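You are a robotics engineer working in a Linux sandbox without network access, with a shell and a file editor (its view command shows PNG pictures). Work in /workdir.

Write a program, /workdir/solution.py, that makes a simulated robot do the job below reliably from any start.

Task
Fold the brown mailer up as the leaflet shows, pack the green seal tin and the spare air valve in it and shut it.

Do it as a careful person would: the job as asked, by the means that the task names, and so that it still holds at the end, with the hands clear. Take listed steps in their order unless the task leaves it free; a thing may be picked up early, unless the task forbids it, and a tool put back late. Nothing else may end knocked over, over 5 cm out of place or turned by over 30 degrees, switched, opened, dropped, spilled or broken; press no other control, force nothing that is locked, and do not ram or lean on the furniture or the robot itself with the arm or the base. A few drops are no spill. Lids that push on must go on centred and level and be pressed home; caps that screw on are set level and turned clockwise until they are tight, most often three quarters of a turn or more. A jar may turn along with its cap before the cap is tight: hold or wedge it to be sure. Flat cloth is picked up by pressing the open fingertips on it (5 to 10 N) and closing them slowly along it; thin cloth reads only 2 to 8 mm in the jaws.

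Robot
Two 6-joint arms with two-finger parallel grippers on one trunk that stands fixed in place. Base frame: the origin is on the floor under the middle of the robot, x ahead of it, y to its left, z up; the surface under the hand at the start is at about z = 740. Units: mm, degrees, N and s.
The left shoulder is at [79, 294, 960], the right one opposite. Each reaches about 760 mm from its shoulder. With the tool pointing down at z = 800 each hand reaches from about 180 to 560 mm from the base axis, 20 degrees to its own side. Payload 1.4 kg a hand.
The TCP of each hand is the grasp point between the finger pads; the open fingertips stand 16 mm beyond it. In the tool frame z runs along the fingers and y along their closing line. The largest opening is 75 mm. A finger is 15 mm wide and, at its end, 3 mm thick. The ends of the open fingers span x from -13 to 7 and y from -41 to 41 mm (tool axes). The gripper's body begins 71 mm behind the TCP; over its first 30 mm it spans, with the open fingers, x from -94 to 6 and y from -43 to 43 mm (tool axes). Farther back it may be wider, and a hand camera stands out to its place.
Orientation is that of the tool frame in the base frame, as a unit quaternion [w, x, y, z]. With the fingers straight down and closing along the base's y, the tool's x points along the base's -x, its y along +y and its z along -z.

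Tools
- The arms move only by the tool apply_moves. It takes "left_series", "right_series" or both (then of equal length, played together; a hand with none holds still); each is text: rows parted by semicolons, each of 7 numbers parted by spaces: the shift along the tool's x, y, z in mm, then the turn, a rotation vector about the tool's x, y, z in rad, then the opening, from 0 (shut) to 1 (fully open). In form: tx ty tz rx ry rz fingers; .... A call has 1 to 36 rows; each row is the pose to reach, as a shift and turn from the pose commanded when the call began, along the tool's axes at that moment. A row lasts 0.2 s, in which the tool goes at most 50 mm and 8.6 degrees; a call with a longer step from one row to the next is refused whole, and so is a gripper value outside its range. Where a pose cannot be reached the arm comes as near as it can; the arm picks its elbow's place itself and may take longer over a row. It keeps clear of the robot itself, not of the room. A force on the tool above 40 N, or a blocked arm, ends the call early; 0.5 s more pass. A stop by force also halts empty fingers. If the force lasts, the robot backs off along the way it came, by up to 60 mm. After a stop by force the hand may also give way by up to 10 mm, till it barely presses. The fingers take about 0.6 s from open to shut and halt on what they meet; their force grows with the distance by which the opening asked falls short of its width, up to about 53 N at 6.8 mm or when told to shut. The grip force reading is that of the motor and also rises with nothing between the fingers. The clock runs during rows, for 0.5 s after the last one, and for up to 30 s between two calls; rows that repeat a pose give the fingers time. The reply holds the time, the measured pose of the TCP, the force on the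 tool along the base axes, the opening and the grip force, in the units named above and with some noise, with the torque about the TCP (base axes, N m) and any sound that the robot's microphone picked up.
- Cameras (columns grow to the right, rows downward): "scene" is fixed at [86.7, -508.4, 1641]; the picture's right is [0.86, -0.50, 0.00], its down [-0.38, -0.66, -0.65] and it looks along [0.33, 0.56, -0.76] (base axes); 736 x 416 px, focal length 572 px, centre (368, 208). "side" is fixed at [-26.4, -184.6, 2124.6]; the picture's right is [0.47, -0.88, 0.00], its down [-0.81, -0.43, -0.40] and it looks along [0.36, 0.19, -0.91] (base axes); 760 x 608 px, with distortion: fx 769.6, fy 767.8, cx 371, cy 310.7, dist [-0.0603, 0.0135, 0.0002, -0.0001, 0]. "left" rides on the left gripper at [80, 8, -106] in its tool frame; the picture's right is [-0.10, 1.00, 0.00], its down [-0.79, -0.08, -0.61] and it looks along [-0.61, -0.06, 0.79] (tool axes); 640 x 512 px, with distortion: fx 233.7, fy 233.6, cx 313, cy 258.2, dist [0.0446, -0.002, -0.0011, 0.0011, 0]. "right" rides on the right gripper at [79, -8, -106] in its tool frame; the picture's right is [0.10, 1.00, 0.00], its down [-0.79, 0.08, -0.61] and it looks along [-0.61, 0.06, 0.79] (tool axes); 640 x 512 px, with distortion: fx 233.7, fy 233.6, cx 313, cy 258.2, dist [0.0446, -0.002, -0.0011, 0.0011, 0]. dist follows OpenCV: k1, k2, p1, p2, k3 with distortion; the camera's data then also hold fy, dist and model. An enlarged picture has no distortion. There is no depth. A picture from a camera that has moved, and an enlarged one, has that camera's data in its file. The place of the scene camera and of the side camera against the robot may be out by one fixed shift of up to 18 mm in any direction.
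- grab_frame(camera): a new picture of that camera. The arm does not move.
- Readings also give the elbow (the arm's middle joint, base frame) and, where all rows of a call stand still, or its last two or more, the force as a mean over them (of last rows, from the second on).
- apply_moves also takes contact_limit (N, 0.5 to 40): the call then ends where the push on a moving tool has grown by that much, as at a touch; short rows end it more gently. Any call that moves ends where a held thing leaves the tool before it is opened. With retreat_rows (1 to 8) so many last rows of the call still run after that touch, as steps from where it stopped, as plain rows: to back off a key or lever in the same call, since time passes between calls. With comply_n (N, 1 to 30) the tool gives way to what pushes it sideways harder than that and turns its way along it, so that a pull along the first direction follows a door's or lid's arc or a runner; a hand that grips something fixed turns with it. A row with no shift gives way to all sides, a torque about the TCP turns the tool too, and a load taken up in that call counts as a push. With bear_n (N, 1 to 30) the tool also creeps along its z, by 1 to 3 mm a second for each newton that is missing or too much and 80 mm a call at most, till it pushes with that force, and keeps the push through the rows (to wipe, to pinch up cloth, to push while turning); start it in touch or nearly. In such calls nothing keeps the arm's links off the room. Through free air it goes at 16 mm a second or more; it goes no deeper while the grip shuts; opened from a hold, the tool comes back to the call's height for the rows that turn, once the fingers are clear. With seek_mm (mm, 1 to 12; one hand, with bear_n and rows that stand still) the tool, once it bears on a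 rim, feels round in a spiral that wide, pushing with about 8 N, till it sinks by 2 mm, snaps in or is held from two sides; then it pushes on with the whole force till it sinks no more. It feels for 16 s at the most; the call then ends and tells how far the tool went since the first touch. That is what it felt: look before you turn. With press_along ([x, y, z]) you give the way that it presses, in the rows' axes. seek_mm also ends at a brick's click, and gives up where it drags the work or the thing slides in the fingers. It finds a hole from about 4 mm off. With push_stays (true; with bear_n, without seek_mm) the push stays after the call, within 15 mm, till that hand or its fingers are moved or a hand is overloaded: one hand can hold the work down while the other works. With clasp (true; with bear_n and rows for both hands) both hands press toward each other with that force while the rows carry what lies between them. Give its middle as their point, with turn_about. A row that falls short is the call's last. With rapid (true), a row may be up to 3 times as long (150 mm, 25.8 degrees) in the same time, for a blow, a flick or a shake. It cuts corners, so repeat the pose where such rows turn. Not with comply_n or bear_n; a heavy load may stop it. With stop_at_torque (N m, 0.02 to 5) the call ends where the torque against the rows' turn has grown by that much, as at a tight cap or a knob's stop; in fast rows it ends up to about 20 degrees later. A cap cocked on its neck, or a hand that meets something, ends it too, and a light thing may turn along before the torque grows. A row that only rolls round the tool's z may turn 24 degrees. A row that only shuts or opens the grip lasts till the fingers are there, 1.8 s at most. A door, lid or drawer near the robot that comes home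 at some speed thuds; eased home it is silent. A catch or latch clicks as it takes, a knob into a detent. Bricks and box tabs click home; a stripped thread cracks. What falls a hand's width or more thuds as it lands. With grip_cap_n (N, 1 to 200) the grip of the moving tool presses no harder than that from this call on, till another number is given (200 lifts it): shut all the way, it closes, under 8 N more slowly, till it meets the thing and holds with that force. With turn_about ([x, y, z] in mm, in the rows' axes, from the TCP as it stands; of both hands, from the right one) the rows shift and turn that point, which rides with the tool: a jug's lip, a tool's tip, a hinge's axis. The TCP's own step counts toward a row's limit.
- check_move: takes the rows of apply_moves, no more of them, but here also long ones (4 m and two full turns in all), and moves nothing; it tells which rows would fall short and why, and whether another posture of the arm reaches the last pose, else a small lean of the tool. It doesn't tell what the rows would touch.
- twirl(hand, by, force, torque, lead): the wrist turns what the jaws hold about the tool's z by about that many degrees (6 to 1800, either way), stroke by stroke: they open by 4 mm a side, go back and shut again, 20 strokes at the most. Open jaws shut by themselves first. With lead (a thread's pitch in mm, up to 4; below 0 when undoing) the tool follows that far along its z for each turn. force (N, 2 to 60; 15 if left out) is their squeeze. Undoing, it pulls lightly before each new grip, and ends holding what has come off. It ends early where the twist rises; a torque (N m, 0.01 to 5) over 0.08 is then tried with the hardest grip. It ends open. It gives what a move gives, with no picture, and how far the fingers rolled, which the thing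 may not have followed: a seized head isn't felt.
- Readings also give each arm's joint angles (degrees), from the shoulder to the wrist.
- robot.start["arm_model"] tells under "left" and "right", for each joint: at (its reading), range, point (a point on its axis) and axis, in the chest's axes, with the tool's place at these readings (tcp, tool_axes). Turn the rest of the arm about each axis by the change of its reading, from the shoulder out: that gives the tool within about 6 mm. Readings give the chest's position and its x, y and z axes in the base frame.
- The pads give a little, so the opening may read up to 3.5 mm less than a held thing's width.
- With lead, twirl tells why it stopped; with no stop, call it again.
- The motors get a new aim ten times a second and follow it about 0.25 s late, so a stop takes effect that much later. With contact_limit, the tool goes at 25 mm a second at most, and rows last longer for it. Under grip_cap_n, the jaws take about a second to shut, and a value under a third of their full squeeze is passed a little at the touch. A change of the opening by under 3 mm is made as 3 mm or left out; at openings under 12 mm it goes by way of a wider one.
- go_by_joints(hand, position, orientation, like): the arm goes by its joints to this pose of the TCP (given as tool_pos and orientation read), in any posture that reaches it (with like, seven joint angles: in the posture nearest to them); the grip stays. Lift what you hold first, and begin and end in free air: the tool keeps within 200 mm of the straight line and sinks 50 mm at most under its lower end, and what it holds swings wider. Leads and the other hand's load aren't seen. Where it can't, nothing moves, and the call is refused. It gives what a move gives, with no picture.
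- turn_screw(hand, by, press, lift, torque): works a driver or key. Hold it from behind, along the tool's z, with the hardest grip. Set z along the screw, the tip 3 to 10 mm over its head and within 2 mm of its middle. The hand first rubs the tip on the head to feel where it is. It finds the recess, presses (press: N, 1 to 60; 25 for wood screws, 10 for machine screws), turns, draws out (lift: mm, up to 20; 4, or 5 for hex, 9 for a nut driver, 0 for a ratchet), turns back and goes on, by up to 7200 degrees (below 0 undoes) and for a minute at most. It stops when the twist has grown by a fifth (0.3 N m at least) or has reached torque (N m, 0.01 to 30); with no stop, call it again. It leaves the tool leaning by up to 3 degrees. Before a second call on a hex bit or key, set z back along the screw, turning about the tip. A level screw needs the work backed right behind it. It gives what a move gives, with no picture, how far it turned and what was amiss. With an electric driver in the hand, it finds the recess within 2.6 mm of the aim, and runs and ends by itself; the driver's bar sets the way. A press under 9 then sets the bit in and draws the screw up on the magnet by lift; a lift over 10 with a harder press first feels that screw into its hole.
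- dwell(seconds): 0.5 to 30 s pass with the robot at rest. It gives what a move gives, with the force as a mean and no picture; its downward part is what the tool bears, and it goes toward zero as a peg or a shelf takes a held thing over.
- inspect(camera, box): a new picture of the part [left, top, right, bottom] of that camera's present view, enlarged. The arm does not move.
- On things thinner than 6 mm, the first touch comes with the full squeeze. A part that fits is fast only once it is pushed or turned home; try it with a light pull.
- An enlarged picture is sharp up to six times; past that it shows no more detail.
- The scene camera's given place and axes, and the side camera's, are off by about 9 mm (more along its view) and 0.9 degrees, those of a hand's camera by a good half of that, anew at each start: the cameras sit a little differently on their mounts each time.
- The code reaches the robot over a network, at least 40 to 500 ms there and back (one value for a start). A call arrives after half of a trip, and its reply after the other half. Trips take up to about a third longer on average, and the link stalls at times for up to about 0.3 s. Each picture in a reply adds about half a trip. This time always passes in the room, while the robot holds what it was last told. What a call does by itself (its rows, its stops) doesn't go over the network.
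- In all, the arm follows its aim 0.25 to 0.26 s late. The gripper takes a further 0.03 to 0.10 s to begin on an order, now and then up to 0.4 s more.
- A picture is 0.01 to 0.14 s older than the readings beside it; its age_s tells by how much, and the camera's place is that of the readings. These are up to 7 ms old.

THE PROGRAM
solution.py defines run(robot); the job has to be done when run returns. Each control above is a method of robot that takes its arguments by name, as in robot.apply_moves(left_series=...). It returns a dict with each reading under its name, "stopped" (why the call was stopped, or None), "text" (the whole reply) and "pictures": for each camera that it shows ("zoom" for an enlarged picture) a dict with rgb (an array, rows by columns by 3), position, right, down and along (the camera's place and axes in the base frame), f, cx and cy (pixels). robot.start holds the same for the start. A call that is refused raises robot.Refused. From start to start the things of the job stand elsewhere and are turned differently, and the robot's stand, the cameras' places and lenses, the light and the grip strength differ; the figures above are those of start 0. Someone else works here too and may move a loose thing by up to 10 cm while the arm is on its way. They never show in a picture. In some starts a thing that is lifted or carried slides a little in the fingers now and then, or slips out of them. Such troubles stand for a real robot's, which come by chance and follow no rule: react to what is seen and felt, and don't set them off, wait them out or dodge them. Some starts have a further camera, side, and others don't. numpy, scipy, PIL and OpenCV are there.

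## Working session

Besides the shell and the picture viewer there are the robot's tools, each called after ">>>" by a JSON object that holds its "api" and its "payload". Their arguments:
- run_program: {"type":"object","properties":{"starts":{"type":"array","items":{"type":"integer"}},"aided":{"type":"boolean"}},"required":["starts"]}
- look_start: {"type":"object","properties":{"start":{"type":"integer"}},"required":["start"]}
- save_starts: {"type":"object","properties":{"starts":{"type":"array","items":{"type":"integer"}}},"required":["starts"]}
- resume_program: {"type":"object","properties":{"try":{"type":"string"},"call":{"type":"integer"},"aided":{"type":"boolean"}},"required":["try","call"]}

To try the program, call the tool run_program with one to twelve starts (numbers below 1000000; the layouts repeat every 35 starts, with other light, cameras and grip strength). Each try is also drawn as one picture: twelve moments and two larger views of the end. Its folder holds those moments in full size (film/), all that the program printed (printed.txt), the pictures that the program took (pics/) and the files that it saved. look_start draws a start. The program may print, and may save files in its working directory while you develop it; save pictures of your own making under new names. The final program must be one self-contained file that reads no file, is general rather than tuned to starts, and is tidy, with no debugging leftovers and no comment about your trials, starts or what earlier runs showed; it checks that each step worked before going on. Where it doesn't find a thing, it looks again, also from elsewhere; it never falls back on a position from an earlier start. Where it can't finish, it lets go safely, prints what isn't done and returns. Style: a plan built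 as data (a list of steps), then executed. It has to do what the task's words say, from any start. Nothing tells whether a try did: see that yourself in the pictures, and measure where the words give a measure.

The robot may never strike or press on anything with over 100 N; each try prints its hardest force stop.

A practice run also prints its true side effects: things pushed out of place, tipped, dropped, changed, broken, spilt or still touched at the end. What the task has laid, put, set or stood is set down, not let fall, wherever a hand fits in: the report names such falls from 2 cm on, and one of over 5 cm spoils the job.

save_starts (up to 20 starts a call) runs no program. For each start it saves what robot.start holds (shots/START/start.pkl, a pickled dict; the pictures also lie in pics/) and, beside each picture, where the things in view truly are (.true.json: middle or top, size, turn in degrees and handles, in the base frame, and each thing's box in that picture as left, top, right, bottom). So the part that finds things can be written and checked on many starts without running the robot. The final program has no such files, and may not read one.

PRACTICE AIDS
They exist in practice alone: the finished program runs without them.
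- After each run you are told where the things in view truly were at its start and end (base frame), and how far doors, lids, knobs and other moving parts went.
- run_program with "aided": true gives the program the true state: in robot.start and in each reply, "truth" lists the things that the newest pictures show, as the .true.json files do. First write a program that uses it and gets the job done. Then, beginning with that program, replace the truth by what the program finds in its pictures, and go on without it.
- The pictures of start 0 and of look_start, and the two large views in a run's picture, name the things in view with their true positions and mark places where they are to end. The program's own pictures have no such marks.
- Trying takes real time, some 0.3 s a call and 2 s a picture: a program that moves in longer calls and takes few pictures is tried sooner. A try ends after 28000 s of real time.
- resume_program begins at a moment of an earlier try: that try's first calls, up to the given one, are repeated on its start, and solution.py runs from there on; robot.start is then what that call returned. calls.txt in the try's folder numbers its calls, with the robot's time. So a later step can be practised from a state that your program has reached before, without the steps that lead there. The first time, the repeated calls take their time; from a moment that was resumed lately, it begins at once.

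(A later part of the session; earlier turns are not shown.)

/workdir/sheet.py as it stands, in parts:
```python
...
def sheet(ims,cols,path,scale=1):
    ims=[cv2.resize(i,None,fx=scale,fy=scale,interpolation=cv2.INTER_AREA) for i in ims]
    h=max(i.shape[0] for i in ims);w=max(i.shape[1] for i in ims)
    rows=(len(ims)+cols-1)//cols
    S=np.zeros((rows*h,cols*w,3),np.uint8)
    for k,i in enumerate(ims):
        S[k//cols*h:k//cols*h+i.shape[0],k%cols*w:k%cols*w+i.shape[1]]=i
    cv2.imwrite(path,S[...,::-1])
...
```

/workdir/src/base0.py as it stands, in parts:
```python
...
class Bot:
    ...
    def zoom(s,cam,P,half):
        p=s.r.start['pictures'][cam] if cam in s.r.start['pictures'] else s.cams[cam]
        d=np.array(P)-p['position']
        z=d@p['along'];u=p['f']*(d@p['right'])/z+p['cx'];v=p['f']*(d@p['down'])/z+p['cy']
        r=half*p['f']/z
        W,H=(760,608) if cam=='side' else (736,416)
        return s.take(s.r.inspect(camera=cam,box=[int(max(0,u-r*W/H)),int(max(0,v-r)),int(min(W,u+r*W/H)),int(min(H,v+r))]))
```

```bash
cd /workdir; ls; ls runs | tail -30; cat src/base0.py; cat src/kin.py
```

```text
calib.py
geo.py
pics
rect.py
runs
sheet.py
shots
solution.py
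src
start0
summ.py
v
003_start1
004_start21
005_start23
006_start1
007_start2
008_start2
009_start2
010_start2
011_start2
012_start2
013_start2
014_start2
015_start2
016_start2
017_start1
018_start16
018_start2
import json, pickle, numpy as np, cv2
from scipy.spatial.transform import Rotation as Rot
np.set_printoptions(precision=1,suppress=True,linewidth=200)
def rv(v): return Rot.from_rotvec(v).as_matrix()
def logr(R): return Rot.from_matrix(R).as_rotvec()
def q2R(q): return Rot.from_quat([q[1],q[2],q[3],q[0]]).as_matrix()
def R2q(R):
    q=Rot.from_matrix(R).as_quat(); return [float(q[3]),float(q[0]),float(q[1]),float(q[2])]
def Rz(d): return rv([0,0,np.radians(d)])
def Rx(d): return rv([np.radians(d),0,0])
def Ry(d): return rv([0,np.radians(d),0])
DOWN=np.diag([-1.,1,-1])
A=lambda *a: np.array(a,float)
class Bot:
    def __init__(s,robot,cmd=None):
        s.r=robot; s.last=robot.start; s.truth={}; s.log=[]
        s.cmd={h:[s.pos(h),s.rot(h),s.last[h+'_finger_gap']/75] for h in ('left','right')}
        if cmd: s.cmd=cmd
        s.take(robot.start)
    def pos(s,h): return np.array(s.last[h+'_tool_pos'])
    def rot(s,h): return q2R(s.last[h+'_orientation'])
    def take(s,r):
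        if 'left_tool_pos' in r: s.last=r
        for t in r.get('truth',[]): s.truth[t['name'].replace('brown mailer ','')]=t
        s.log.append({k:v for k,v in r.items() if k!='pictures'})
        return r
    def angles(s):
        return ' '.join(f"{''.join(w[0] for w in n.split())}={t['now']:.0f}" for n,t in sorted(s.truth.items()) if 'now' in t)
    def rep(s,h,tag=''):
        p,R,g=s.cmd[h]
        print(tag,h[0],'cmd',p,'err',s.pos(h)-p,'rot',np.degrees(logr(s.rot(h)@R.T)),'F',s.last[h+'_wrist_force'],'gap',s.last[h+'_finger_gap'],s.last['stopped'] or '')
    def go(s,step=20,ang=6,hold=0,**kw):
        paths={h:kw.pop(h) for h in ('left','right') if h in kw}
        paths={h:(v if isinstance(v,list) else [v]) for h,v in paths.items()}
        n=max(len(v) for v in paths.values())
        rows={h:[] for h in paths}; cur={h:list(s.cmd[h]) for h in paths}
        for i in range(n):
            tg={}
            for h,v in paths.items():
                w=v[min(i,len(v)-1)]; w=list(w)+[None]*(3-len(w))
                tg[h]=[cur[h][k] if w[k] is None else w[k] for k in range(3)]
            m=max(1,*[int(np.ceil(max(np.linalg.norm(tg[h][0]-cur[h][0])/step,np.degrees(np.linalg.norm(logr(cur[h][1].T@tg[h][1])))/ang))) for h in paths])
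            for h in paths:
                w=logr(cur[h][1].T@tg[h][1])
                for j in range(1,m+1):
                    f=j/m
                    rows[h].append([cur[h][0]+(tg[h][0]-cur[h][0])*f,cur[h][1]@rv(w*f),cur[h][2]+(tg[h][2]-cur[h][2])*f])
            cur=tg
        for h in paths: rows[h]+=[rows[h][-1]]*hold
        N=len(next(iter(rows.values())))
        i=0
        while i<N:
            j=min(N,i+36)
            for h in paths:
                R0=s.cmd[h][1]
                for k in range(i+1,j):
                    if np.linalg.norm(logr(R0.T@rows[h][k][1]))>2.6: j=k;break
            args={}
            for h in paths:
                p0,R0,_=s.cmd[h]
                args[h+'_series']='; '.join(' '.join(f'{x:.4f}' for x in [*(R0.T@(p-p0)),*logr(R0.T@R),min(1,max(0,g))]) for p,R,g in rows[h][i:j])
            tx=s.r.check_move(**args)['text']
            if 'short' in tx: print('CHECK',tx)
            r=s.take(s.r.apply_moves(**args,**kw))
            for h in paths: s.cmd[h]=list(rows[h][j-1])
            s.log[-1]['cmd']={h:list(v) for h,v in s.cmd.items()}; pickle.dump(s.log,open('log.pkl','wb'))
            if r['stopped']:
                for h in paths: s.cmd[h][0]=s.pos(h); s.cmd[h][1]=s.rot(h)
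                break
            i=j
        return r
    def joints(s,h,p,R):
        r=s.take(s.r.go_by_joints(hand=h,position=[float(x) for x in p],orientation=R2q(R)))
        s.cmd[h][0]=np.array(p,float); s.cmd[h][1]=R
        return r
    def zoom(s,cam,P,half):
        p=s.r.start['pictures'][cam] if cam in s.r.start['pictures'] else s.cams[cam]
        d=np.array(P)-p['position']
        z=d@p['along'];u=p['f']*(d@p['right'])/z+p['cx'];v=p['f']*(d@p['down'])/z+p['cy']
        r=half*p['f']/z
        W,H=(760,608) if cam=='side' else (736,416)
        return s.take(s.r.inspect(camera=cam,box=[int(max(0,u-r*W/H)),int(max(0,v-r)),int(min(W,u+r*W/H)),int(min(H,v+r))]))
SHOULDER={'left':A(60,300,960),'right':A(60,-300,960)}
def ik(h,p,R):
    """joint angles (yaw, shoulder, elbow, pitch, side, roll) and stretch; None when out of reach"""
    w=p+R@A(-44,0,-166.2)-SHOULDER[h]
    yaw=np.arctan2(w[1],w[0]); e=A(np.cos(yaw),np.sin(yaw),0); n=A(-e[1],e[0],0); z=R[:,2]
    lean=np.arctan2(z@e,z[2])%(2*np.pi); side=np.arcsin(np.clip(z@n,-1,1))
    r=w@e-20-74.1*np.sin(lean); u=w[2]-74.1*np.cos(lean); d=np.hypot(r,u)
    c=(d*d-264**2-252.2**2)/(2*264*252.2)
    el=np.arccos(np.clip(c,-1,1)); sh=np.arctan2(r,u)-np.arctan2(252.2*np.sin(el),264+252.2*np.cos(el))
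    x0=e*np.cos(lean)-A(0,0,1)*np.sin(lean); y0=np.cross(z,x0)
    roll=np.arctan2(R[:,0]@y0,R[:,0]@x0)
    q=np.degrees([yaw,sh,el,lean-sh-el,side,roll]); q[2]+=13.8; q[3]-=13.8
    return q,d
def slack(h,p,R):
    q,d=ik(h,p,R)
    return min((512-d)/2,88-abs(q[3]),85-abs(q[4]),118-abs(q[5]),170-q[2],118-q[1])
def frame(z,x):
    z=np.array(z,float); z/=np.linalg.norm(z); x=np.array(x,float); x=x-z*(x@z); x/=np.linalg.norm(x)
    return np.c_[x,np.cross(z,x),z]
def cs(d): return np.cos(np.radians(d))
def sn(d): return np.sin(np.radians(d))
```

```bash
cd /workdir; cat calib.py; cat rect.py; cat sheet.py; cat src/e5.py
```

```text
import sys
exec(open('/workdir/src/base0.py').read()); exec(open('/workdir/src/kin.py').read())
from rect import project
from scipy.optimize import least_squares
from scipy.ndimage import map_coordinates
HALF=[(10.7,-112.8),(91,-112.8),(91,-110.8),(113.6,-109.3),(138,-95.2),(138,-58.7),(134.5,-55.2),(91,-55.2),(91,-53.2),(156,-53.2),(156,-48.8),(221,-46.1),(221,-10),(221,10),(221,46.1),(156,48.8),(156,53.2),(91,53.2),(91,55.2),(134.5,55.2),(138,58.7),(138,95.2),(113.6,109.3),(91,110.8),(91,113.4),(83,113.4),(83,116.5),(91.5,117.6),(101,120.7),(110,127.4),(121,139.3),(134.6,158.8),(134.6,188.5),(83,207),(83,213.6),(77.8,213.6),(77.8,249),(75,259),(68,266),(58,268.4)]
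OUT=np.array(HALF+[(-x,y) for x,y in HALF[::-1]])
def samples(step=5):
    P=[];T=[];S=[]
    for k,(a,b) in enumerate(zip(OUT,np.roll(OUT,-1,0))):
        L=np.linalg.norm(b-a); m=(a+b)/2
        if L<9 or (abs(m[0])<130 and abs(abs(m[1])-54)<3 and abs(m[0])>91) or (abs(m[0])>220 and abs(m[1])<5) or (abs(m[0])<5 and m[1]<0): continue
        for f in np.arange(3,L-2.9,step): P.append(a+(b-a)*f/L);T.append((b-a)/L);S.append(min(k,len(OUT)-2-k))
    return np.c_[np.array(P),np.full(len(P),3.)],np.c_[np.array(T),np.zeros(len(P))],np.array(S)
def moved(cam,x):
    R=rv(x[3:6]); c=dict(cam); c['position']=np.array(cam['position'])+x[:3]
    for k in ('right','down','along'): c[k]=R@np.array(cam[k])
    return c
def fit(cam,C,M):
    P,T,S=samples(); P=C+P@M.T; T=T@M.T
    im=cv2.GaussianBlur(cam['rgb'].astype('f4'),(0,0),0.7); rb=(im[...,0]-im[...,2])/(im[...,0]+im[...,2]+20)
    x=np.zeros(6); H,Wd=rb.shape
    for rng in (25,14,7,4,3):
        c=moved(cam,x); uv,z=project(c,P); t=project(c,P+T)[0]-uv; t/=np.linalg.norm(t,axis=1)[:,None]
        o=project(c,P+np.cross(T,[0,0,1]))[0]-uv; n=np.c_[t[:,1],-t[:,0]]; n*=np.sign((n*o).sum(1))[:,None]
        d=np.arange(-rng-4,rng+4.1,.5); q=uv[:,None]+n[:,None]*d[None,:,None]
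        f=lambda I: map_coordinates(I,[q[...,1],q[...,0]],order=1,cval=np.nan)
        r=f(im[...,0]); h=f(rb); g=r[:,7:-9]-r[:,9:-7]
        ok=(h[:,2:-14]>.1)&(h[:,16:]<-.06)
        g=np.where(ok&np.isfinite(g),g,0); k=g.argmax(1); i=np.arange(len(k)); good=(g[i,k]>8)&(z>30)&(k>0)&(k<g.shape[1]-1)
        k=np.clip(k,1,g.shape[1]-2); den=g[i,k-1]-2*g[i,k]+g[i,k+1]; sub=np.where(den<0,.5*(g[i,k-1]-g[i,k+1])/(den-1e-9),0)
        m=uv+n*(d[8:-8][k]+.5*sub)[:,None]
        res=lambda x: np.r_[((project(moved(cam,x),P[good])[0]-m[good])*n[good]).sum(1),x[:3]/30,x[3:]/.2]
        s=least_squares(res,x,loss='cauchy',f_scale=rng/6,x_scale=[1,1,1,.01,.01,.01]); x=s.x
    e=res(x)[:-6]
    return x,good.sum(),np.median(abs(e)),S[good],e/np.abs((o*n).sum(1))[good]
if __name__=='__main__':
  seg={}
  for run,C,yaw in (('018_start2',A(374,7,740),-99.4),('018_start16',A(403,-91,740),-86.8)):
    out=[]
    for h,cam,rd,cmd in pickle.load(open(f'runs/{run}/shots.pkl','rb')):
        x,n,e,S,E=fit(cam,C,Rz(yaw))
        for s,v in zip(S,E): seg.setdefault(s,[]).append(v)
        p=np.array(rd[h+'_tool_pos']); R=q2R(rd[h+'_orientation'])
        tip=p+R@A(0,0,16); dt=x[:3]+(rv(x[3:])-np.eye(3))@(tip-cam['position'])
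        print(h[0],np.array(rd[h+'_joint angles'])[[0,1,3,4,5,6]].round(0),n,f'{e:.2f}','cam',x[:3],'rot',np.degrees(x[3:]),'tip',dt)
        out.append((h,x,p,R,cam['position'],rd,cmd))
    pickle.dump(out,open(f'runs/{run}/fit.pkl','wb'))
  print({int(k):round(float(np.median(v)),1) for k,v in sorted(seg.items())})
import cv2,json,numpy as np
def project(cam,P):
    d=P-np.array(cam['position'])
    x=d@np.array(cam['right']);y=d@np.array(cam['down']);z=d@np.array(cam['along'])
    x=x/z;y=y/z
    if 'dist' in cam:
        k1,k2,p1,p2,k3=cam['dist'];r2=x*x+y*y;k=1+k1*r2+k2*r2*r2+k3*r2**3
        x,y=x*k+2*p1*x*y+p2*(r2+2*x*x),y*k+p1*(r2+2*y*y)+2*p2*x*y
    return np.stack([cam['f']*x+cam['cx'],cam.get('fy',cam['f'])*y+cam['cy']],-1),z
def rect(cam,img,c,yaw,xr,yr,z,res):
    xs=np.arange(xr[0],xr[1],res);ys=np.arange(yr[1],yr[0],-res)
    X,Y=np.meshgrid(xs,ys);a=np.radians(yaw)
    P=np.stack([c[0]+X*np.cos(a)-Y*np.sin(a),c[1]+X*np.sin(a)+Y*np.cos(a),np.full_like(X,z,dtype=float)],-1)
    uv,zz=project(cam,P)
    uv[zz<=0]=-1
    return cv2.remap(img,uv[...,0].astype('f4'),uv[...,1].astype('f4'),cv2.INTER_CUBIC)
import pickle,numpy as np,cv2,sys
def sheet(ims,cols,path,scale=1):
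    ims=[cv2.resize(i,None,fx=scale,fy=scale,interpolation=cv2.INTER_AREA) for i in ims]
    h=max(i.shape[0] for i in ims);w=max(i.shape[1] for i in ims)
    rows=(len(ims)+cols-1)//cols
    S=np.zeros((rows*h,cols*w,3),np.uint8)
    for k,i in enumerate(ims):
        S[k//cols*h:k//cols*h+i.shape[0],k%cols*w:k%cols*w+i.shape[1]]=i
    cv2.imwrite(path,S[...,::-1])
if __name__=='__main__':
  for cam in ['scene','side']:
    for b in range(0,35,12):
        ims=[]
        for s in range(b,min(35,b+12)):
            d=pickle.load(open(f'shots/{s}/start.pkl','rb'))
            im=d['pictures'][cam]['rgb'].copy()
            cv2.putText(im,str(s),(10,30),0,1,(255,0,0),2)
            ims.append(im)
        sheet(ims,3 if cam=='scene' else 4,f'v/{cam}{b}.png',0.85 if cam=='scene' else 0.65)
def run(robot):
    b=Bot(robot)
    t=b.truth['brown mailer']; C=A(*t['centre'][:2],740); M=Rz(t['yaw'])
    W=lambda x,y,z: C+M@A(x,y,z)
    shots=[]
    b.joints('left',A(250,380,950),DOWN); b.joints('right',A(250,-380,950),DOWN)
    for h,sg in (('right',-1),('left',1)):
        L=[(380,60,850,0,0,0),(380,60,790,0,0,0),(330,0,790,0,0,0),(430,30,790,0,0,0),(400,130,790,0,0,0),(380,60,790,50,0,0),(380,60,790,100,0,0),(380,60,790,-45,0,0),
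           (380,60,790,0,30,0),(380,60,790,0,-25,0),(400,60,790,0,0,30),(460,20,790,0,0,25),(380,60,790,0,20,-12),(380,60,790,90,25,0),(380,60,800,0,0,0),(380,60,790,0,0,0)]
        for x,y,z,yaw,ts,tf in L[:16 if h=='right' else 10]:
            R=Rx(ts*-sg)@Ry(-tf)@Rz(-sg*yaw)@DOWN
            b.go(**{h:(A(x,sg*y,z),R,0)},step=35,ang=8,hold=1)
            p=robot.grab_frame(camera=h)['pictures'][h]
            shots.append((h,p,{k:v for k,v in b.last.items() if k!='pictures'},list(b.cmd[h])))
        b.go(**{h:[(A(380,sg*100,880),DOWN),(A(280,sg*330,900),DOWN)]},step=40,ang=8)
    pickle.dump(shots,open('shots.pkl','wb'))
    h='right'
    b.go(right=[(W(0,30,100),DOWN,1),(W(0,30,30),DOWN,1)],step=40); b.go(right=(W(0,30,10),),step=5); b.rep(h,'press')
    for d,a in (((0,-20),0),((0,-50),0),((30,-50),0),((30,-50),30),((30,-50),-20)):
        b.go(right=(W(0,30,10)+A(*d,0),Rz(a)@DOWN),step=6,ang=5); b.rep(h,'drag')
        b.take(robot.grab_frame(camera='scene')); print(b.truth['brown mailer']['centre'],b.truth['brown mailer']['yaw'])
```

View /workdir/start0/pics/000_scene.png

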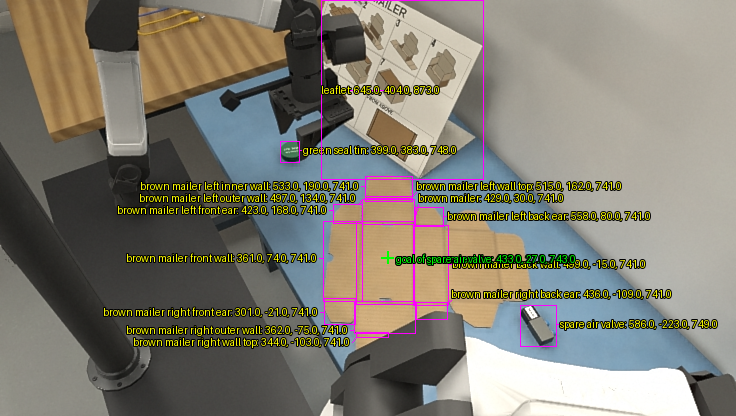

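```bash
cd /workdir; ls v; ls runs/016_start2 runs/016_start2/* | head -60; cat src/e4.py
```

```text
a.png
scene0.png
scene12.png
scene24.png
side0.png
side12.png
side24.png
runs/016_start2/calls.txt
runs/016_start2/film.png
runs/016_start2/printed.txt
runs/016_start2/solution.py

runs/016_start2:
calls.txt
film
film.png
pics
printed.txt
solution.py

runs/016_start2/film:
00_0s.png
01_6s.png
02_14s.png
03_14s.png
04_19s.png
05_25s.png
06_30s.png
07_35s.png
08_41s.png
09_41s.png
10_57s.png
11_57s.png

runs/016_start2/pics:
000_left.json
000_left.png
000_right.json
000_right.png
000_scene.json
000_scene.png
000_side.json
000_side.png
008_right.json
008_right.png
011_right.json
011_right.png
013_right.json
013_right.png
015_right.json
015_right.png
018_right.json
018_right.png
020_right.json
020_right.png
022_right.json
022_right.png
025_right.json
025_right.png
028_right.json
028_right.png
030_right.json
030_right.png
033_right.json
033_right.png
035_right.json
035_right.png
def run(robot):
    b=Bot(robot)
    t=b.truth['brown mailer']; C=A(*t['centre'][:2],740); M=Rz(t['yaw'])
    W=lambda x,y,z: C+M@A(x,y,z)
    Rl=M@frame((sn(20),0,-cs(20)),(0,-1,0))
    def st(tag,cam='right'):
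        h='right'
        b.take(robot.grab_frame(camera=cam)); print(tag,M.T@(b.pos(h)-b.cmd[h][0]),b.last['stopped'] or '',[b.truth[k]['now'] for k in ('right front ear','front wall')],b.truth['brown mailer']['centre'])
    def tip(x,z,tilt):
        R=M@frame((-sn(tilt),0,-cs(tilt)),(0,-1,0))
        return (W(x,-78,z)-R@A(0,0,16),R,0)
    r=b.go(right=tip(150,150,0),left=(W(-40,-75,120),Rl,0),step=40)
    b.go(right=tip(150,20,0),left=(W(-40,-75,30),Rl,0),step=40)
    b.go(right=tip(150,-4,0),left=(W(-40,-75,3),Rl,0),step=8)
    b.go(right=tip(116,-2,0),step=6); b.go(right=tip(116,8,0),step=1)
    arc=lambda a,t=0,pre=24,dz=2: tip(90+48*cs(a)+3-pre,48*sn(a)+dz,t)
    b.go(right=[arc(a) for a in (20,30,40,45)],step=6); st('45')
    b.go(right=[tip(160,40,0),tip(160,20,48),tip(160,2,48)],step=15); st(' rel')
    b.go(right=[tip(125,2,48)],step=8); st('under')
    for x,z in ((105,30),(88,36),(72,33),(60,23),(50,10)):
        b.go(right=[tip(110,15,48),tip(x+5,z+5,48),tip(x,z,48)],step=10); st(f'x{x}')
        b.go(right=[tip(x+5,z+5,48),tip(105,25,48),tip(140,10,48)],step=15); st('   rel')
    b.take(robot.dwell(seconds=15)); st('wait')
```

View /workdir/runs/016_start2/film.png

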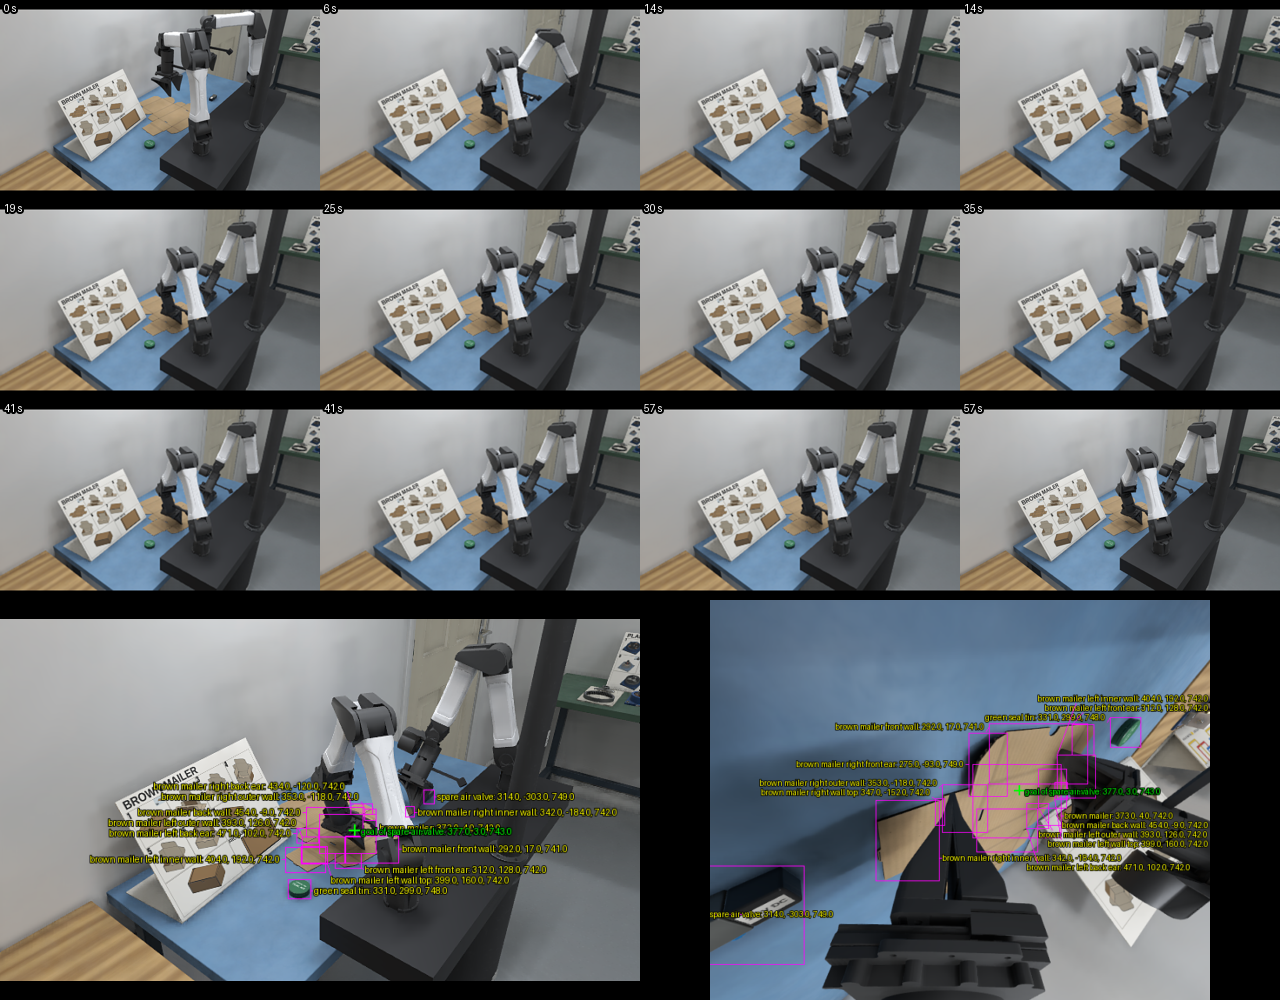

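```bash
cd /workdir; ls runs/00*/pics | head -80; cat runs/016_start2/printed.txt
```

```text
runs/003_start1/pics:
000_left.json
000_left.png
000_right.json
000_right.png
000_scene.json
000_scene.png
000_side.json
000_side.png
001_zoom.json
001_zoom.png
002_zoom.json
002_zoom.png
003_zoom.json
003_zoom.png
004_zoom.json
004_zoom.png
005_zoom.json
005_zoom.png

runs/004_start21/pics:
000_left.json
000_left.png
000_right.json
000_right.png
000_scene.json
000_scene.png
000_side.json
000_side.png
001_zoom.json
001_zoom.png
002_zoom.json
002_zoom.png
003_zoom.json
003_zoom.png
004_zoom.json
004_zoom.png
005_zoom.json
005_zoom.png
006_zoom.json
006_zoom.png
007_zoom.json
007_zoom.png
008_zoom.json
008_zoom.png
009_zoom.json
009_zoom.png
010_zoom.json
010_zoom.png

runs/005_start23/pics:
000_left.json
000_left.png
000_right.json
000_right.png
000_scene.json
000_scene.png
000_side.json
000_side.png
019_zoom.json
019_zoom.png
020_zoom.json
020_zoom.png
022_zoom.json
022_zoom.png
023_zoom.json
023_zoom.png
026_zoom.json
026_zoom.png
027_zoom.json
027_zoom.png
031_zoom.json
031_zoom.png
032_zoom.json
032_zoom.png
035_zoom.json
035_zoom.png
036_zoom.json
036_zoom.png
037_left.json
45 [17.8 -4.4 -1.2]  [44.6, -0.0] [374.0, 6.0, 742.0]
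 rel [-2.5 -1.  26. ]  [18.2, -0.0] [374.0, 6.0, 742.0]
under [31.2 -1.3 26.1]  [18.2, -0.0] [374.0, 6.0, 742.0]
x105 [22.6 -3.2 20.3]  [18.2, -0.0] [374.0, 6.0, 742.0]
   rel [26.8  2.7 29.2]  [18.2, -0.0] [374.0, 6.0, 742.0]
x88 [23.  -3.1 15.1]  [18.2, -0.0] [374.0, 6.0, 742.0]
   rel [27.1  3.  29.2]  [18.2, -0.0] [374.0, 6.0, 742.0]
x72 [24.7 -4.6 10.4]  [18.2, -0.0] [374.0, 5.0, 742.0]
   rel [26.7  1.9 29.4]  [18.2, -0.0] [374.0, 5.0, 742.0]
x60 [28.8 -4.6  7.6]  [18.2, -0.0] [373.0, 5.0, 742.0]
   rel [26.5  2.  29.1]  [18.2, -0.0] [373.0, 5.0, 742.0]
x50 [32.5 -3.3  5.3]  [18.2, 0.0] [373.0, 5.0, 742.0]
   rel [27.8  2.6 29.2]  [18.2, 0.0] [373.0, 5.0, 742.0]
wait [28.   1.2 29.7]  [18.2, 0.0] [373.0, 4.0, 742.0]
```

```bash
cd /workdir; python3 -c "
from sheet import sheet
import cv2,glob
ims=[cv2.imread(f)[...,::-1] for f in sorted(glob.glob('runs/004_start21/pics/*zoom.png'))[:4]]
print([i.shape for i in ims])
sheet(ims,2,'v/a.png',0.9)"
```

```text
[(607, 760, 3), (607, 760, 3), (607, 760, 3), (607, 760, 3)]
```

View /workdir/v/a.png

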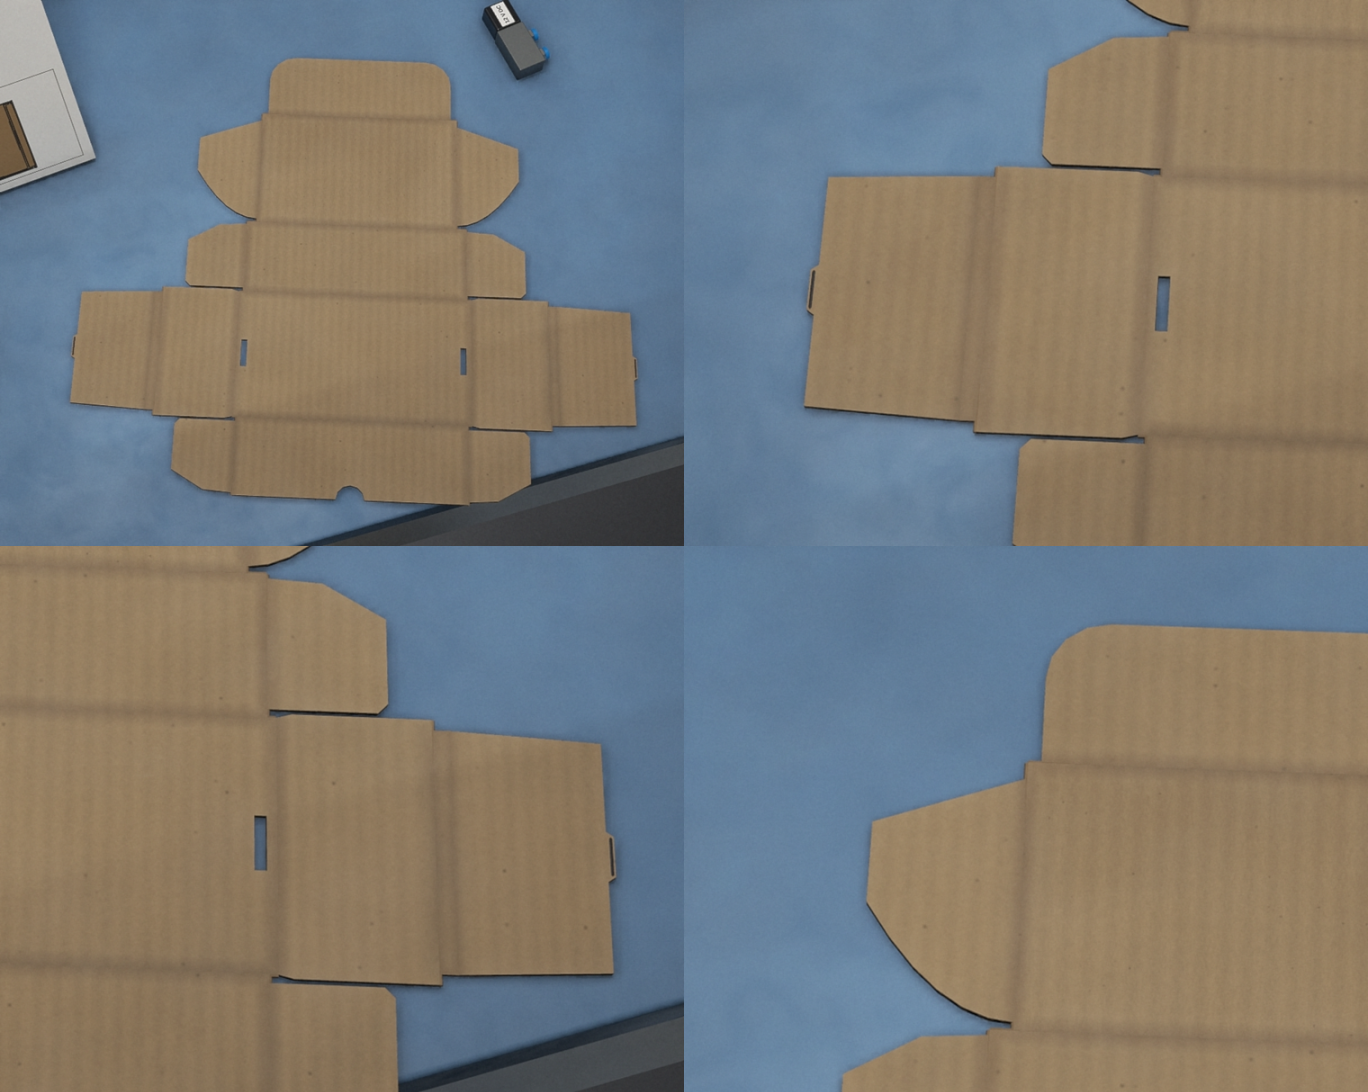

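```bash
cd /workdir; python3 - <<'E'
import pickle,numpy as np
np.set_printoptions(precision=3,suppress=True,linewidth=200)
d=pickle.load(open('shots/2/start.pkl','rb'))
print(d.keys())
import pprint
pprint.pprint(d['arm_model'],width=200,compact=True)
print({k:v for k,v in d['pictures']['right'].items() if k!='rgb'})
E
python3 calib.py | head -60
```

```text
dict_keys(['stopped', 'text', 'clock', 'left_tool_pos', 'left_orientation', 'left_wrist_force', 'left_torque', 'left_finger_gap', 'left_grip_force', 'left_joint angles', 'left_elbow', 'right_tool_pos', 'right_orientation', 'right_wrist_force', 'right_torque', 'right_finger_gap', 'right_grip_force', 'right_joint angles', 'right_elbow', 'chest position', 'chest axes', 'pictures', 'arm_model'])
{'left': {'at': [29.84, 13.54, 0.0, 88.72, 77.29, 89.65, 29.32],
          'axis': [[0.0, 0.0, -1.0], [0.4975, 0.8674, 0.0], [0.0, 0.0, 0.0], [0.4975, 0.8674, 0.0], [0.4975, 0.8674, 0.0], [0.8674, -0.4975, 0.0079], [-0.0039, 0.0092, 1.0]],
          'point': [[60.0, 300.0, -40.9], [77.3, 290.0, 0.0], [77.3, 290.0, 0.0], [130.9, 259.3, 256.7], [349.7, 133.8, 263.3], [384.5, 113.9, 189.6], [350.3, 133.2, 154.0]],
          'range': [[-148.0, 173.0], [-88.0, 118.0], [0.0, 0.0], [2.0, 175.0], [-88.0, 88.0], [2.0, 178.0], [-118.0, 118.0]],
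          'slides': [False, False, False, False, False, False, False],
          'tcp': [306.8, 132.4, 22.8],
          'tool_axes': [[-1.0, 0.0091, -0.004], [0.0091, 0.9999, -0.0091], [0.0039, -0.0092, -1.0]]},
 'right': {'at': [39.8, 8.59, 0.0, 86.19, 84.84, 90.14, 39.28],
           'axis': [[0.0, 0.0, 1.0], [-0.64, 0.7683, 0.0], [0.0, 0.0, 0.0], [-0.64, 0.7683, 0.0], [-0.64, 0.7683, 0.0], [-0.7683, -0.64, -0.0066], [0.0066, 0.0024, -1.0]],
           'point': [[60.0, -300.0, -40.9], [75.4, -287.2, 0.0], [75.4, -287.2, 0.0], [105.7, -261.9, 261.0], [297.1, -102.5, 300.4], [327.8, -76.9, 226.7], [297.7, -102.1, 191.1]],
           'range': [[-148.0, 173.0], [-88.0, 118.0], [0.0, 0.0], [2.0, 175.0], [-88.0, 88.0], [2.0, 178.0], [-118.0, 118.0]],
           'slides': [False, False, False, False, False, False, False],
           'tcp': [254.6, -102.2, 59.8],
           'tool_axes': [[-0.9999, -0.009, -0.0066], [-0.009, 1.0, 0.0023], [0.0066, 0.0024, -1.0]]}}
{'position': array([ 174.2, -110. , 1125. ]), 'right': array([-0.105,  0.994,  0.002]), 'down': array([0.781, 0.082, 0.619]), 'along': array([ 0.615,  0.066, -0.786]), 'f': 233.7, 'cx': 313.0, 'cy': 258.2, 'fy': 233.6, 'dist': array([ 0.045, -0.002, -0.001,  0.001,  0.   ]), 'model': 'radial', 'age_s': 0.033}
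r [34. 41. 79. 60. 90. 33.] 203 0.18 cam [-5.5 -2.  -7.8] rot [-1.5 -0.9  3.4] tip [-4.2 -0.4 -6.7]
r [33. 46. 84. 50. 90. 33.] 143 0.16 cam [-6.4 -2.5 -8.3] rot [-1.5 -0.9  3.5] tip [-4.9 -0.8 -7.2]
r [44. 46. 85. 50. 90. 43.] 188 0.17 cam [-5.8 -3.  -9.5] rot [-1.5 -1.1  3.4] tip [-3.9 -1.4 -8.2]
r [33. 60. 58. 62. 90. 34.] 114 0.17 cam [-5.3 -1.6 -8.4] rot [-1.7 -1.   3.1] tip [-3.6 -0.6 -7.2]
r [24. 44. 90. 48. 90. 24.] 85 0.16 cam [-5.5 -3.5 -7.9] rot [-1.5 -0.5  3.3] tip [-4.8 -2.3 -7.4]
r [ 38.  47.  82.  50.  90. -11.] 167 0.16 cam [ 1.  -4.2 -4.4] rot [-2.1 -1.1  3.2] tip [-0.3 -6.1 -5.8]
r [ 42.  43.  90.  48.  90. -57.] 133 0.25 cam [ 5.9 -1.3 -1.3] rot [-2.5 -1.4  3.2] tip [ 4.9 -7.9 -5. ]
r [31. 41. 94. 46. 90. 75.] 129 0.19 cam [ -9.8   2.1 -10.9] rot [-1.4 -1.2  3.6] tip [-4.2  3.2 -8.4]
r [ 23.  38. 105.  24.  64.  27.] 161 0.14 cam [-6.2  2.  -9.6] rot [-1.9 -2.   2.9] tip [-5.9  2.7 -8.9]
r [ 40.  63.  56.  77. 108.  42.] 114 0.15 cam [-4.7 -4.2 -6.6] rot [-1.  -0.2  3.4] tip [-2.  -1.4 -5.6]
r [ 39.  31. 113.  13. 108.  36.] 129 0.14 cam [-1.9 -3.3 -9. ] rot [-2.9 -0.7  2.3] tip [-1.3 -1.4 -7.6]
r [ 37.  46.  84.  28. 106.  35.] 118 0.14 cam [-2.7 -2.6 -8.5] rot [-2.7 -0.9  2.7] tip [-2.   0.1 -7. ]
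r [25. 50. 83. 50. 68. 23.] 170 0.16 cam [-6.6  0.  -8.9] rot [-1.3 -1.8  3.4] tip [-5.8  0.5 -8.3]
r [ 33.  33. 108.  26.  70. -54.] 149 0.20 cam [ 5.7 -1.8 -3.1] rot [-2.8 -2.1  2.6] tip [ 3.3 -6.2 -9.3]
r [34. 45. 84. 51. 90. 33.] 144 0.15 cam [-5.6 -2.6 -8.4] rot [-1.5 -1.   3.5] tip [-4.1 -0.8 -7.2]
r [34. 46. 84. 50. 90. 33.] 142 0.16 cam [-6.3 -2.3 -7.9] rot [-1.5 -0.9  3.5] tip [-4.8 -0.6 -6.8]
l [33. 41. 79. 60. 90. 33.] 163 0.13 cam [-3.3 -6.7  6. ] rot [2.6 0.7 4.4] tip [-4.4  5.   4.9]
l [34. 46. 84. 50. 90. 33.] 128 0.13 cam [-2.8 -6.5  6.1] rot [2.7 0.7 4.4] tip [-4.2  5.5  5. ]
l [44. 46. 85. 50. 90. 43.] 192 0.11 cam [-2.9 -5.8  3.7] rot [3.2 0.3 4.4] tip [-3.5  7.   3.2]
l [33. 60. 58. 61. 90. 34.] 118 0.13 cam [-1.6 -6.8  5.6] rot [2.7 0.7 4.7] tip [-2.9  5.6  4.6]
l [24. 43. 90. 48. 90. 25.] 111 0.18 cam [-2.9 -7.3  6.2] rot [2.6 1.2 4.6] tip [-5.4  4.3  4.6]
l [ 38.  47.  82.  50.  90. -11.] 179 0.12 cam [-8.9  4.   8.7] rot [2.5 0.3 4.6] tip [-4.5 13.3  5.7]
l [ 42.  44.  90.  47.  90. -57.] 140 0.16 cam [-4.7 17.4  8.1] rot [2.5 0.3 4.7] tip [ 0.6 21.3  5. ]
l [31. 41. 94. 46. 90. 75.] 110 0.09 cam [ 6.6 -9.4  0.4] rot [2.9 1.1 4.2] tip [-0.1  1.1  2.1]
l [ 23.  38. 104.  25.  64.  27.] 162 0.14 cam [-3.  -5.3 11.2] rot [2.8 3.6 4.2] tip [-5.4  5.6  3.3]
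l [ 40.  63.  56.  76. 108.  43.] 112 0.10 cam [-1.3 -6.4  0.3] rot [ 2.4 -1.7  3.7] tip [-0.9  3.6  4.7]
r [34. 40. 80. 59. 90. 33.] 203 0.11 cam [-6.4 -2.6  6.8] rot [ 0.7 -1.5  3.8] tip [-4.1  4.2  9.1]
r [33. 46. 85. 50. 90. 33.] 155 0.13 cam [-7.2 -2.4  7.9] rot [ 0.4 -1.1  3.8] tip [-5.6  3.7  9.5]
r [44. 45. 85. 49. 90. 43.] 129 0.11 cam [-7.2 -2.5  6.3] rot [ 0.6 -1.2  3.8] tip [-5.4  4.1  8.1]
r [33. 60. 58. 61. 90. 34.] 105 0.11 cam [-5.6 -2.4  5.7] rot [ 0.6 -1.6  3.4] tip [-2.9  3.7  8.1]
r [24. 43. 90. 48. 90. 24.] 178 0.16 cam [-6.2 -4.2  7.3] rot [ 0.3 -1.1  3.3] tip [-4.4  1.   8.8]
r [ 38.  48.  81.  51.  90. -11.] 116 0.09 cam [-1.8 -1.9  6.5] rot [ 0.5 -1.5  3.5] tip [-2.7  1.8  8.3]
r [ 42.  44.  90.  48.  90. -57.] 92 0.11 cam [ 0.5 -0.5  7.8] rot [ 0.5 -1.6  3.1] tip [-0.2 -0.6  7.9]
r [31. 41. 94. 46. 90. 75.] 165 0.11 cam [-11.    0.2   8.3] rot [ 0.6 -1.2  4.1] tip [-5.1  6.   9.1]
r [ 23.  38. 104.  25.  64.  27.] 125 0.10 cam [-6.8 -6.4  4.9] rot [-0.1 -3.1  3.2] tip [-5.  -2.1  9.2]
r [ 40.  62.  57.  76. 108.  42.] 182 0.16 cam [-5.6  3.1  5.4] rot [1.5 0.  3.1] tip [-3.5 10.5  4.4]
r [ 39.  32. 112.  14. 109.  36.] 137 0.11 cam [-11.8  -2.5   5.9] rot [-1.5 -0.6  3.2] tip [-11.5   3.    7.1]
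r [ 37.  46.  85.  28. 105.  35.] 121 0.12 cam [-9.8 -1.3  5.9] rot [-0.8 -1.4  3.4] tip [-8.5  5.   8.9]
r [25. 50. 83. 50. 68. 23.] 137 0.11 cam [-4.6 -6.   4.3] rot [ 0.7 -3.   3.4] tip [-1.4 -1.1  7.9]
r [ 33.  33. 108.  26.  70. -54.] 101 0.12 cam [ 2.4 -5.1  8.2] rot [ 0.1 -3.   2.8] tip [ 0.6 -5.3  8. ]
r [33. 45. 84. 50. 90. 32.] 152 0.10 cam [-6.7 -2.5  6.8] rot [ 0.6 -1.5  4. ] tip [-4.5  4.5  9. ]
r [33. 46. 84. 50. 90. 33.] 152 0.11 cam [-6.9 -2.4  7.3] rot [ 0.5 -1.3  3.8] tip [-5.   4.1  9.2]
l [34. 41. 78. 60. 90. 33.] 145 0.11 cam [-6.6  0.9  9.1] rot [0.1 1.  2.4] tip [-8.5  4.3  7.7]
l [34. 46. 84. 50. 90. 33.] 120 0.12 cam [-7.   0.6 10. ] rot [0.3 1.3 2.4] tip [-9.6  4.6  8.1]
l [44. 46. 85. 50. 90. 43.] 150 0.12 cam [-6.   1.2  8.1] rot [0.7 1.2 2.3] tip [-8.4  5.9  6.4]
l [33. 60. 58. 62. 90. 34.] 102 0.10 cam [-5.1  0.7  8.4] rot [0.  1.  2.9] tip [-6.8  4.9  7. ]
l [24. 43. 90. 48. 90. 25.] 133 0.15 cam [-6.5  0.4 10.7] rot [0.2 1.6 2.9] tip [-9.9  4.9  8.5]
l [ 38.  47.  82.  50.  90. -11.] 177 0.09 cam [-6.1  9.2  9.1] rot [0.4 1.2 2.9] tip [-5.4 12.5  7.6]
l [ 42.  43.  90.  47.  90. -57.] 137 0.11 cam [ 0.4 16.2  6.8] rot [1.  1.4 3. ] tip [ 1.4 17.3  5.9]
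l [31. 41. 94. 46. 90. 75.] 104 0.12 cam [-2.2 -5.3  7.9] rot [0.3 1.1 2.1] tip [-6.5 -2.6  7.1]
l [ 23.  38. 105.  24.  64.  27.] 192 0.12 cam [-6.2  4.3 10.9] rot [0.5 2.7 2.4] tip [-8.5  8.4  6.7]
l [ 40.  63.  56.  77. 108.  43.] 98 0.15 cam [-4.1 -3.   5.5] rot [-0.4 -0.2  2.7] tip [-5.7 -0.1  5.5]
{0: -0.0, 2: 0.0, 3: 0.3, 4: 0.0, 10: -0.1, 11: -0.1, 13: -0.0, 14: -0.1, 20: 0.0, 21: 0.1, 22: -0.1, 27: 0.2, 28: 0.4, 29: -0.0, 30: -0.4, 31: -0.1, 32: 0.2, 35: -0.1, 36: 0.2, 37: 0.8, 38: 0.3, 39: -0.1}
```

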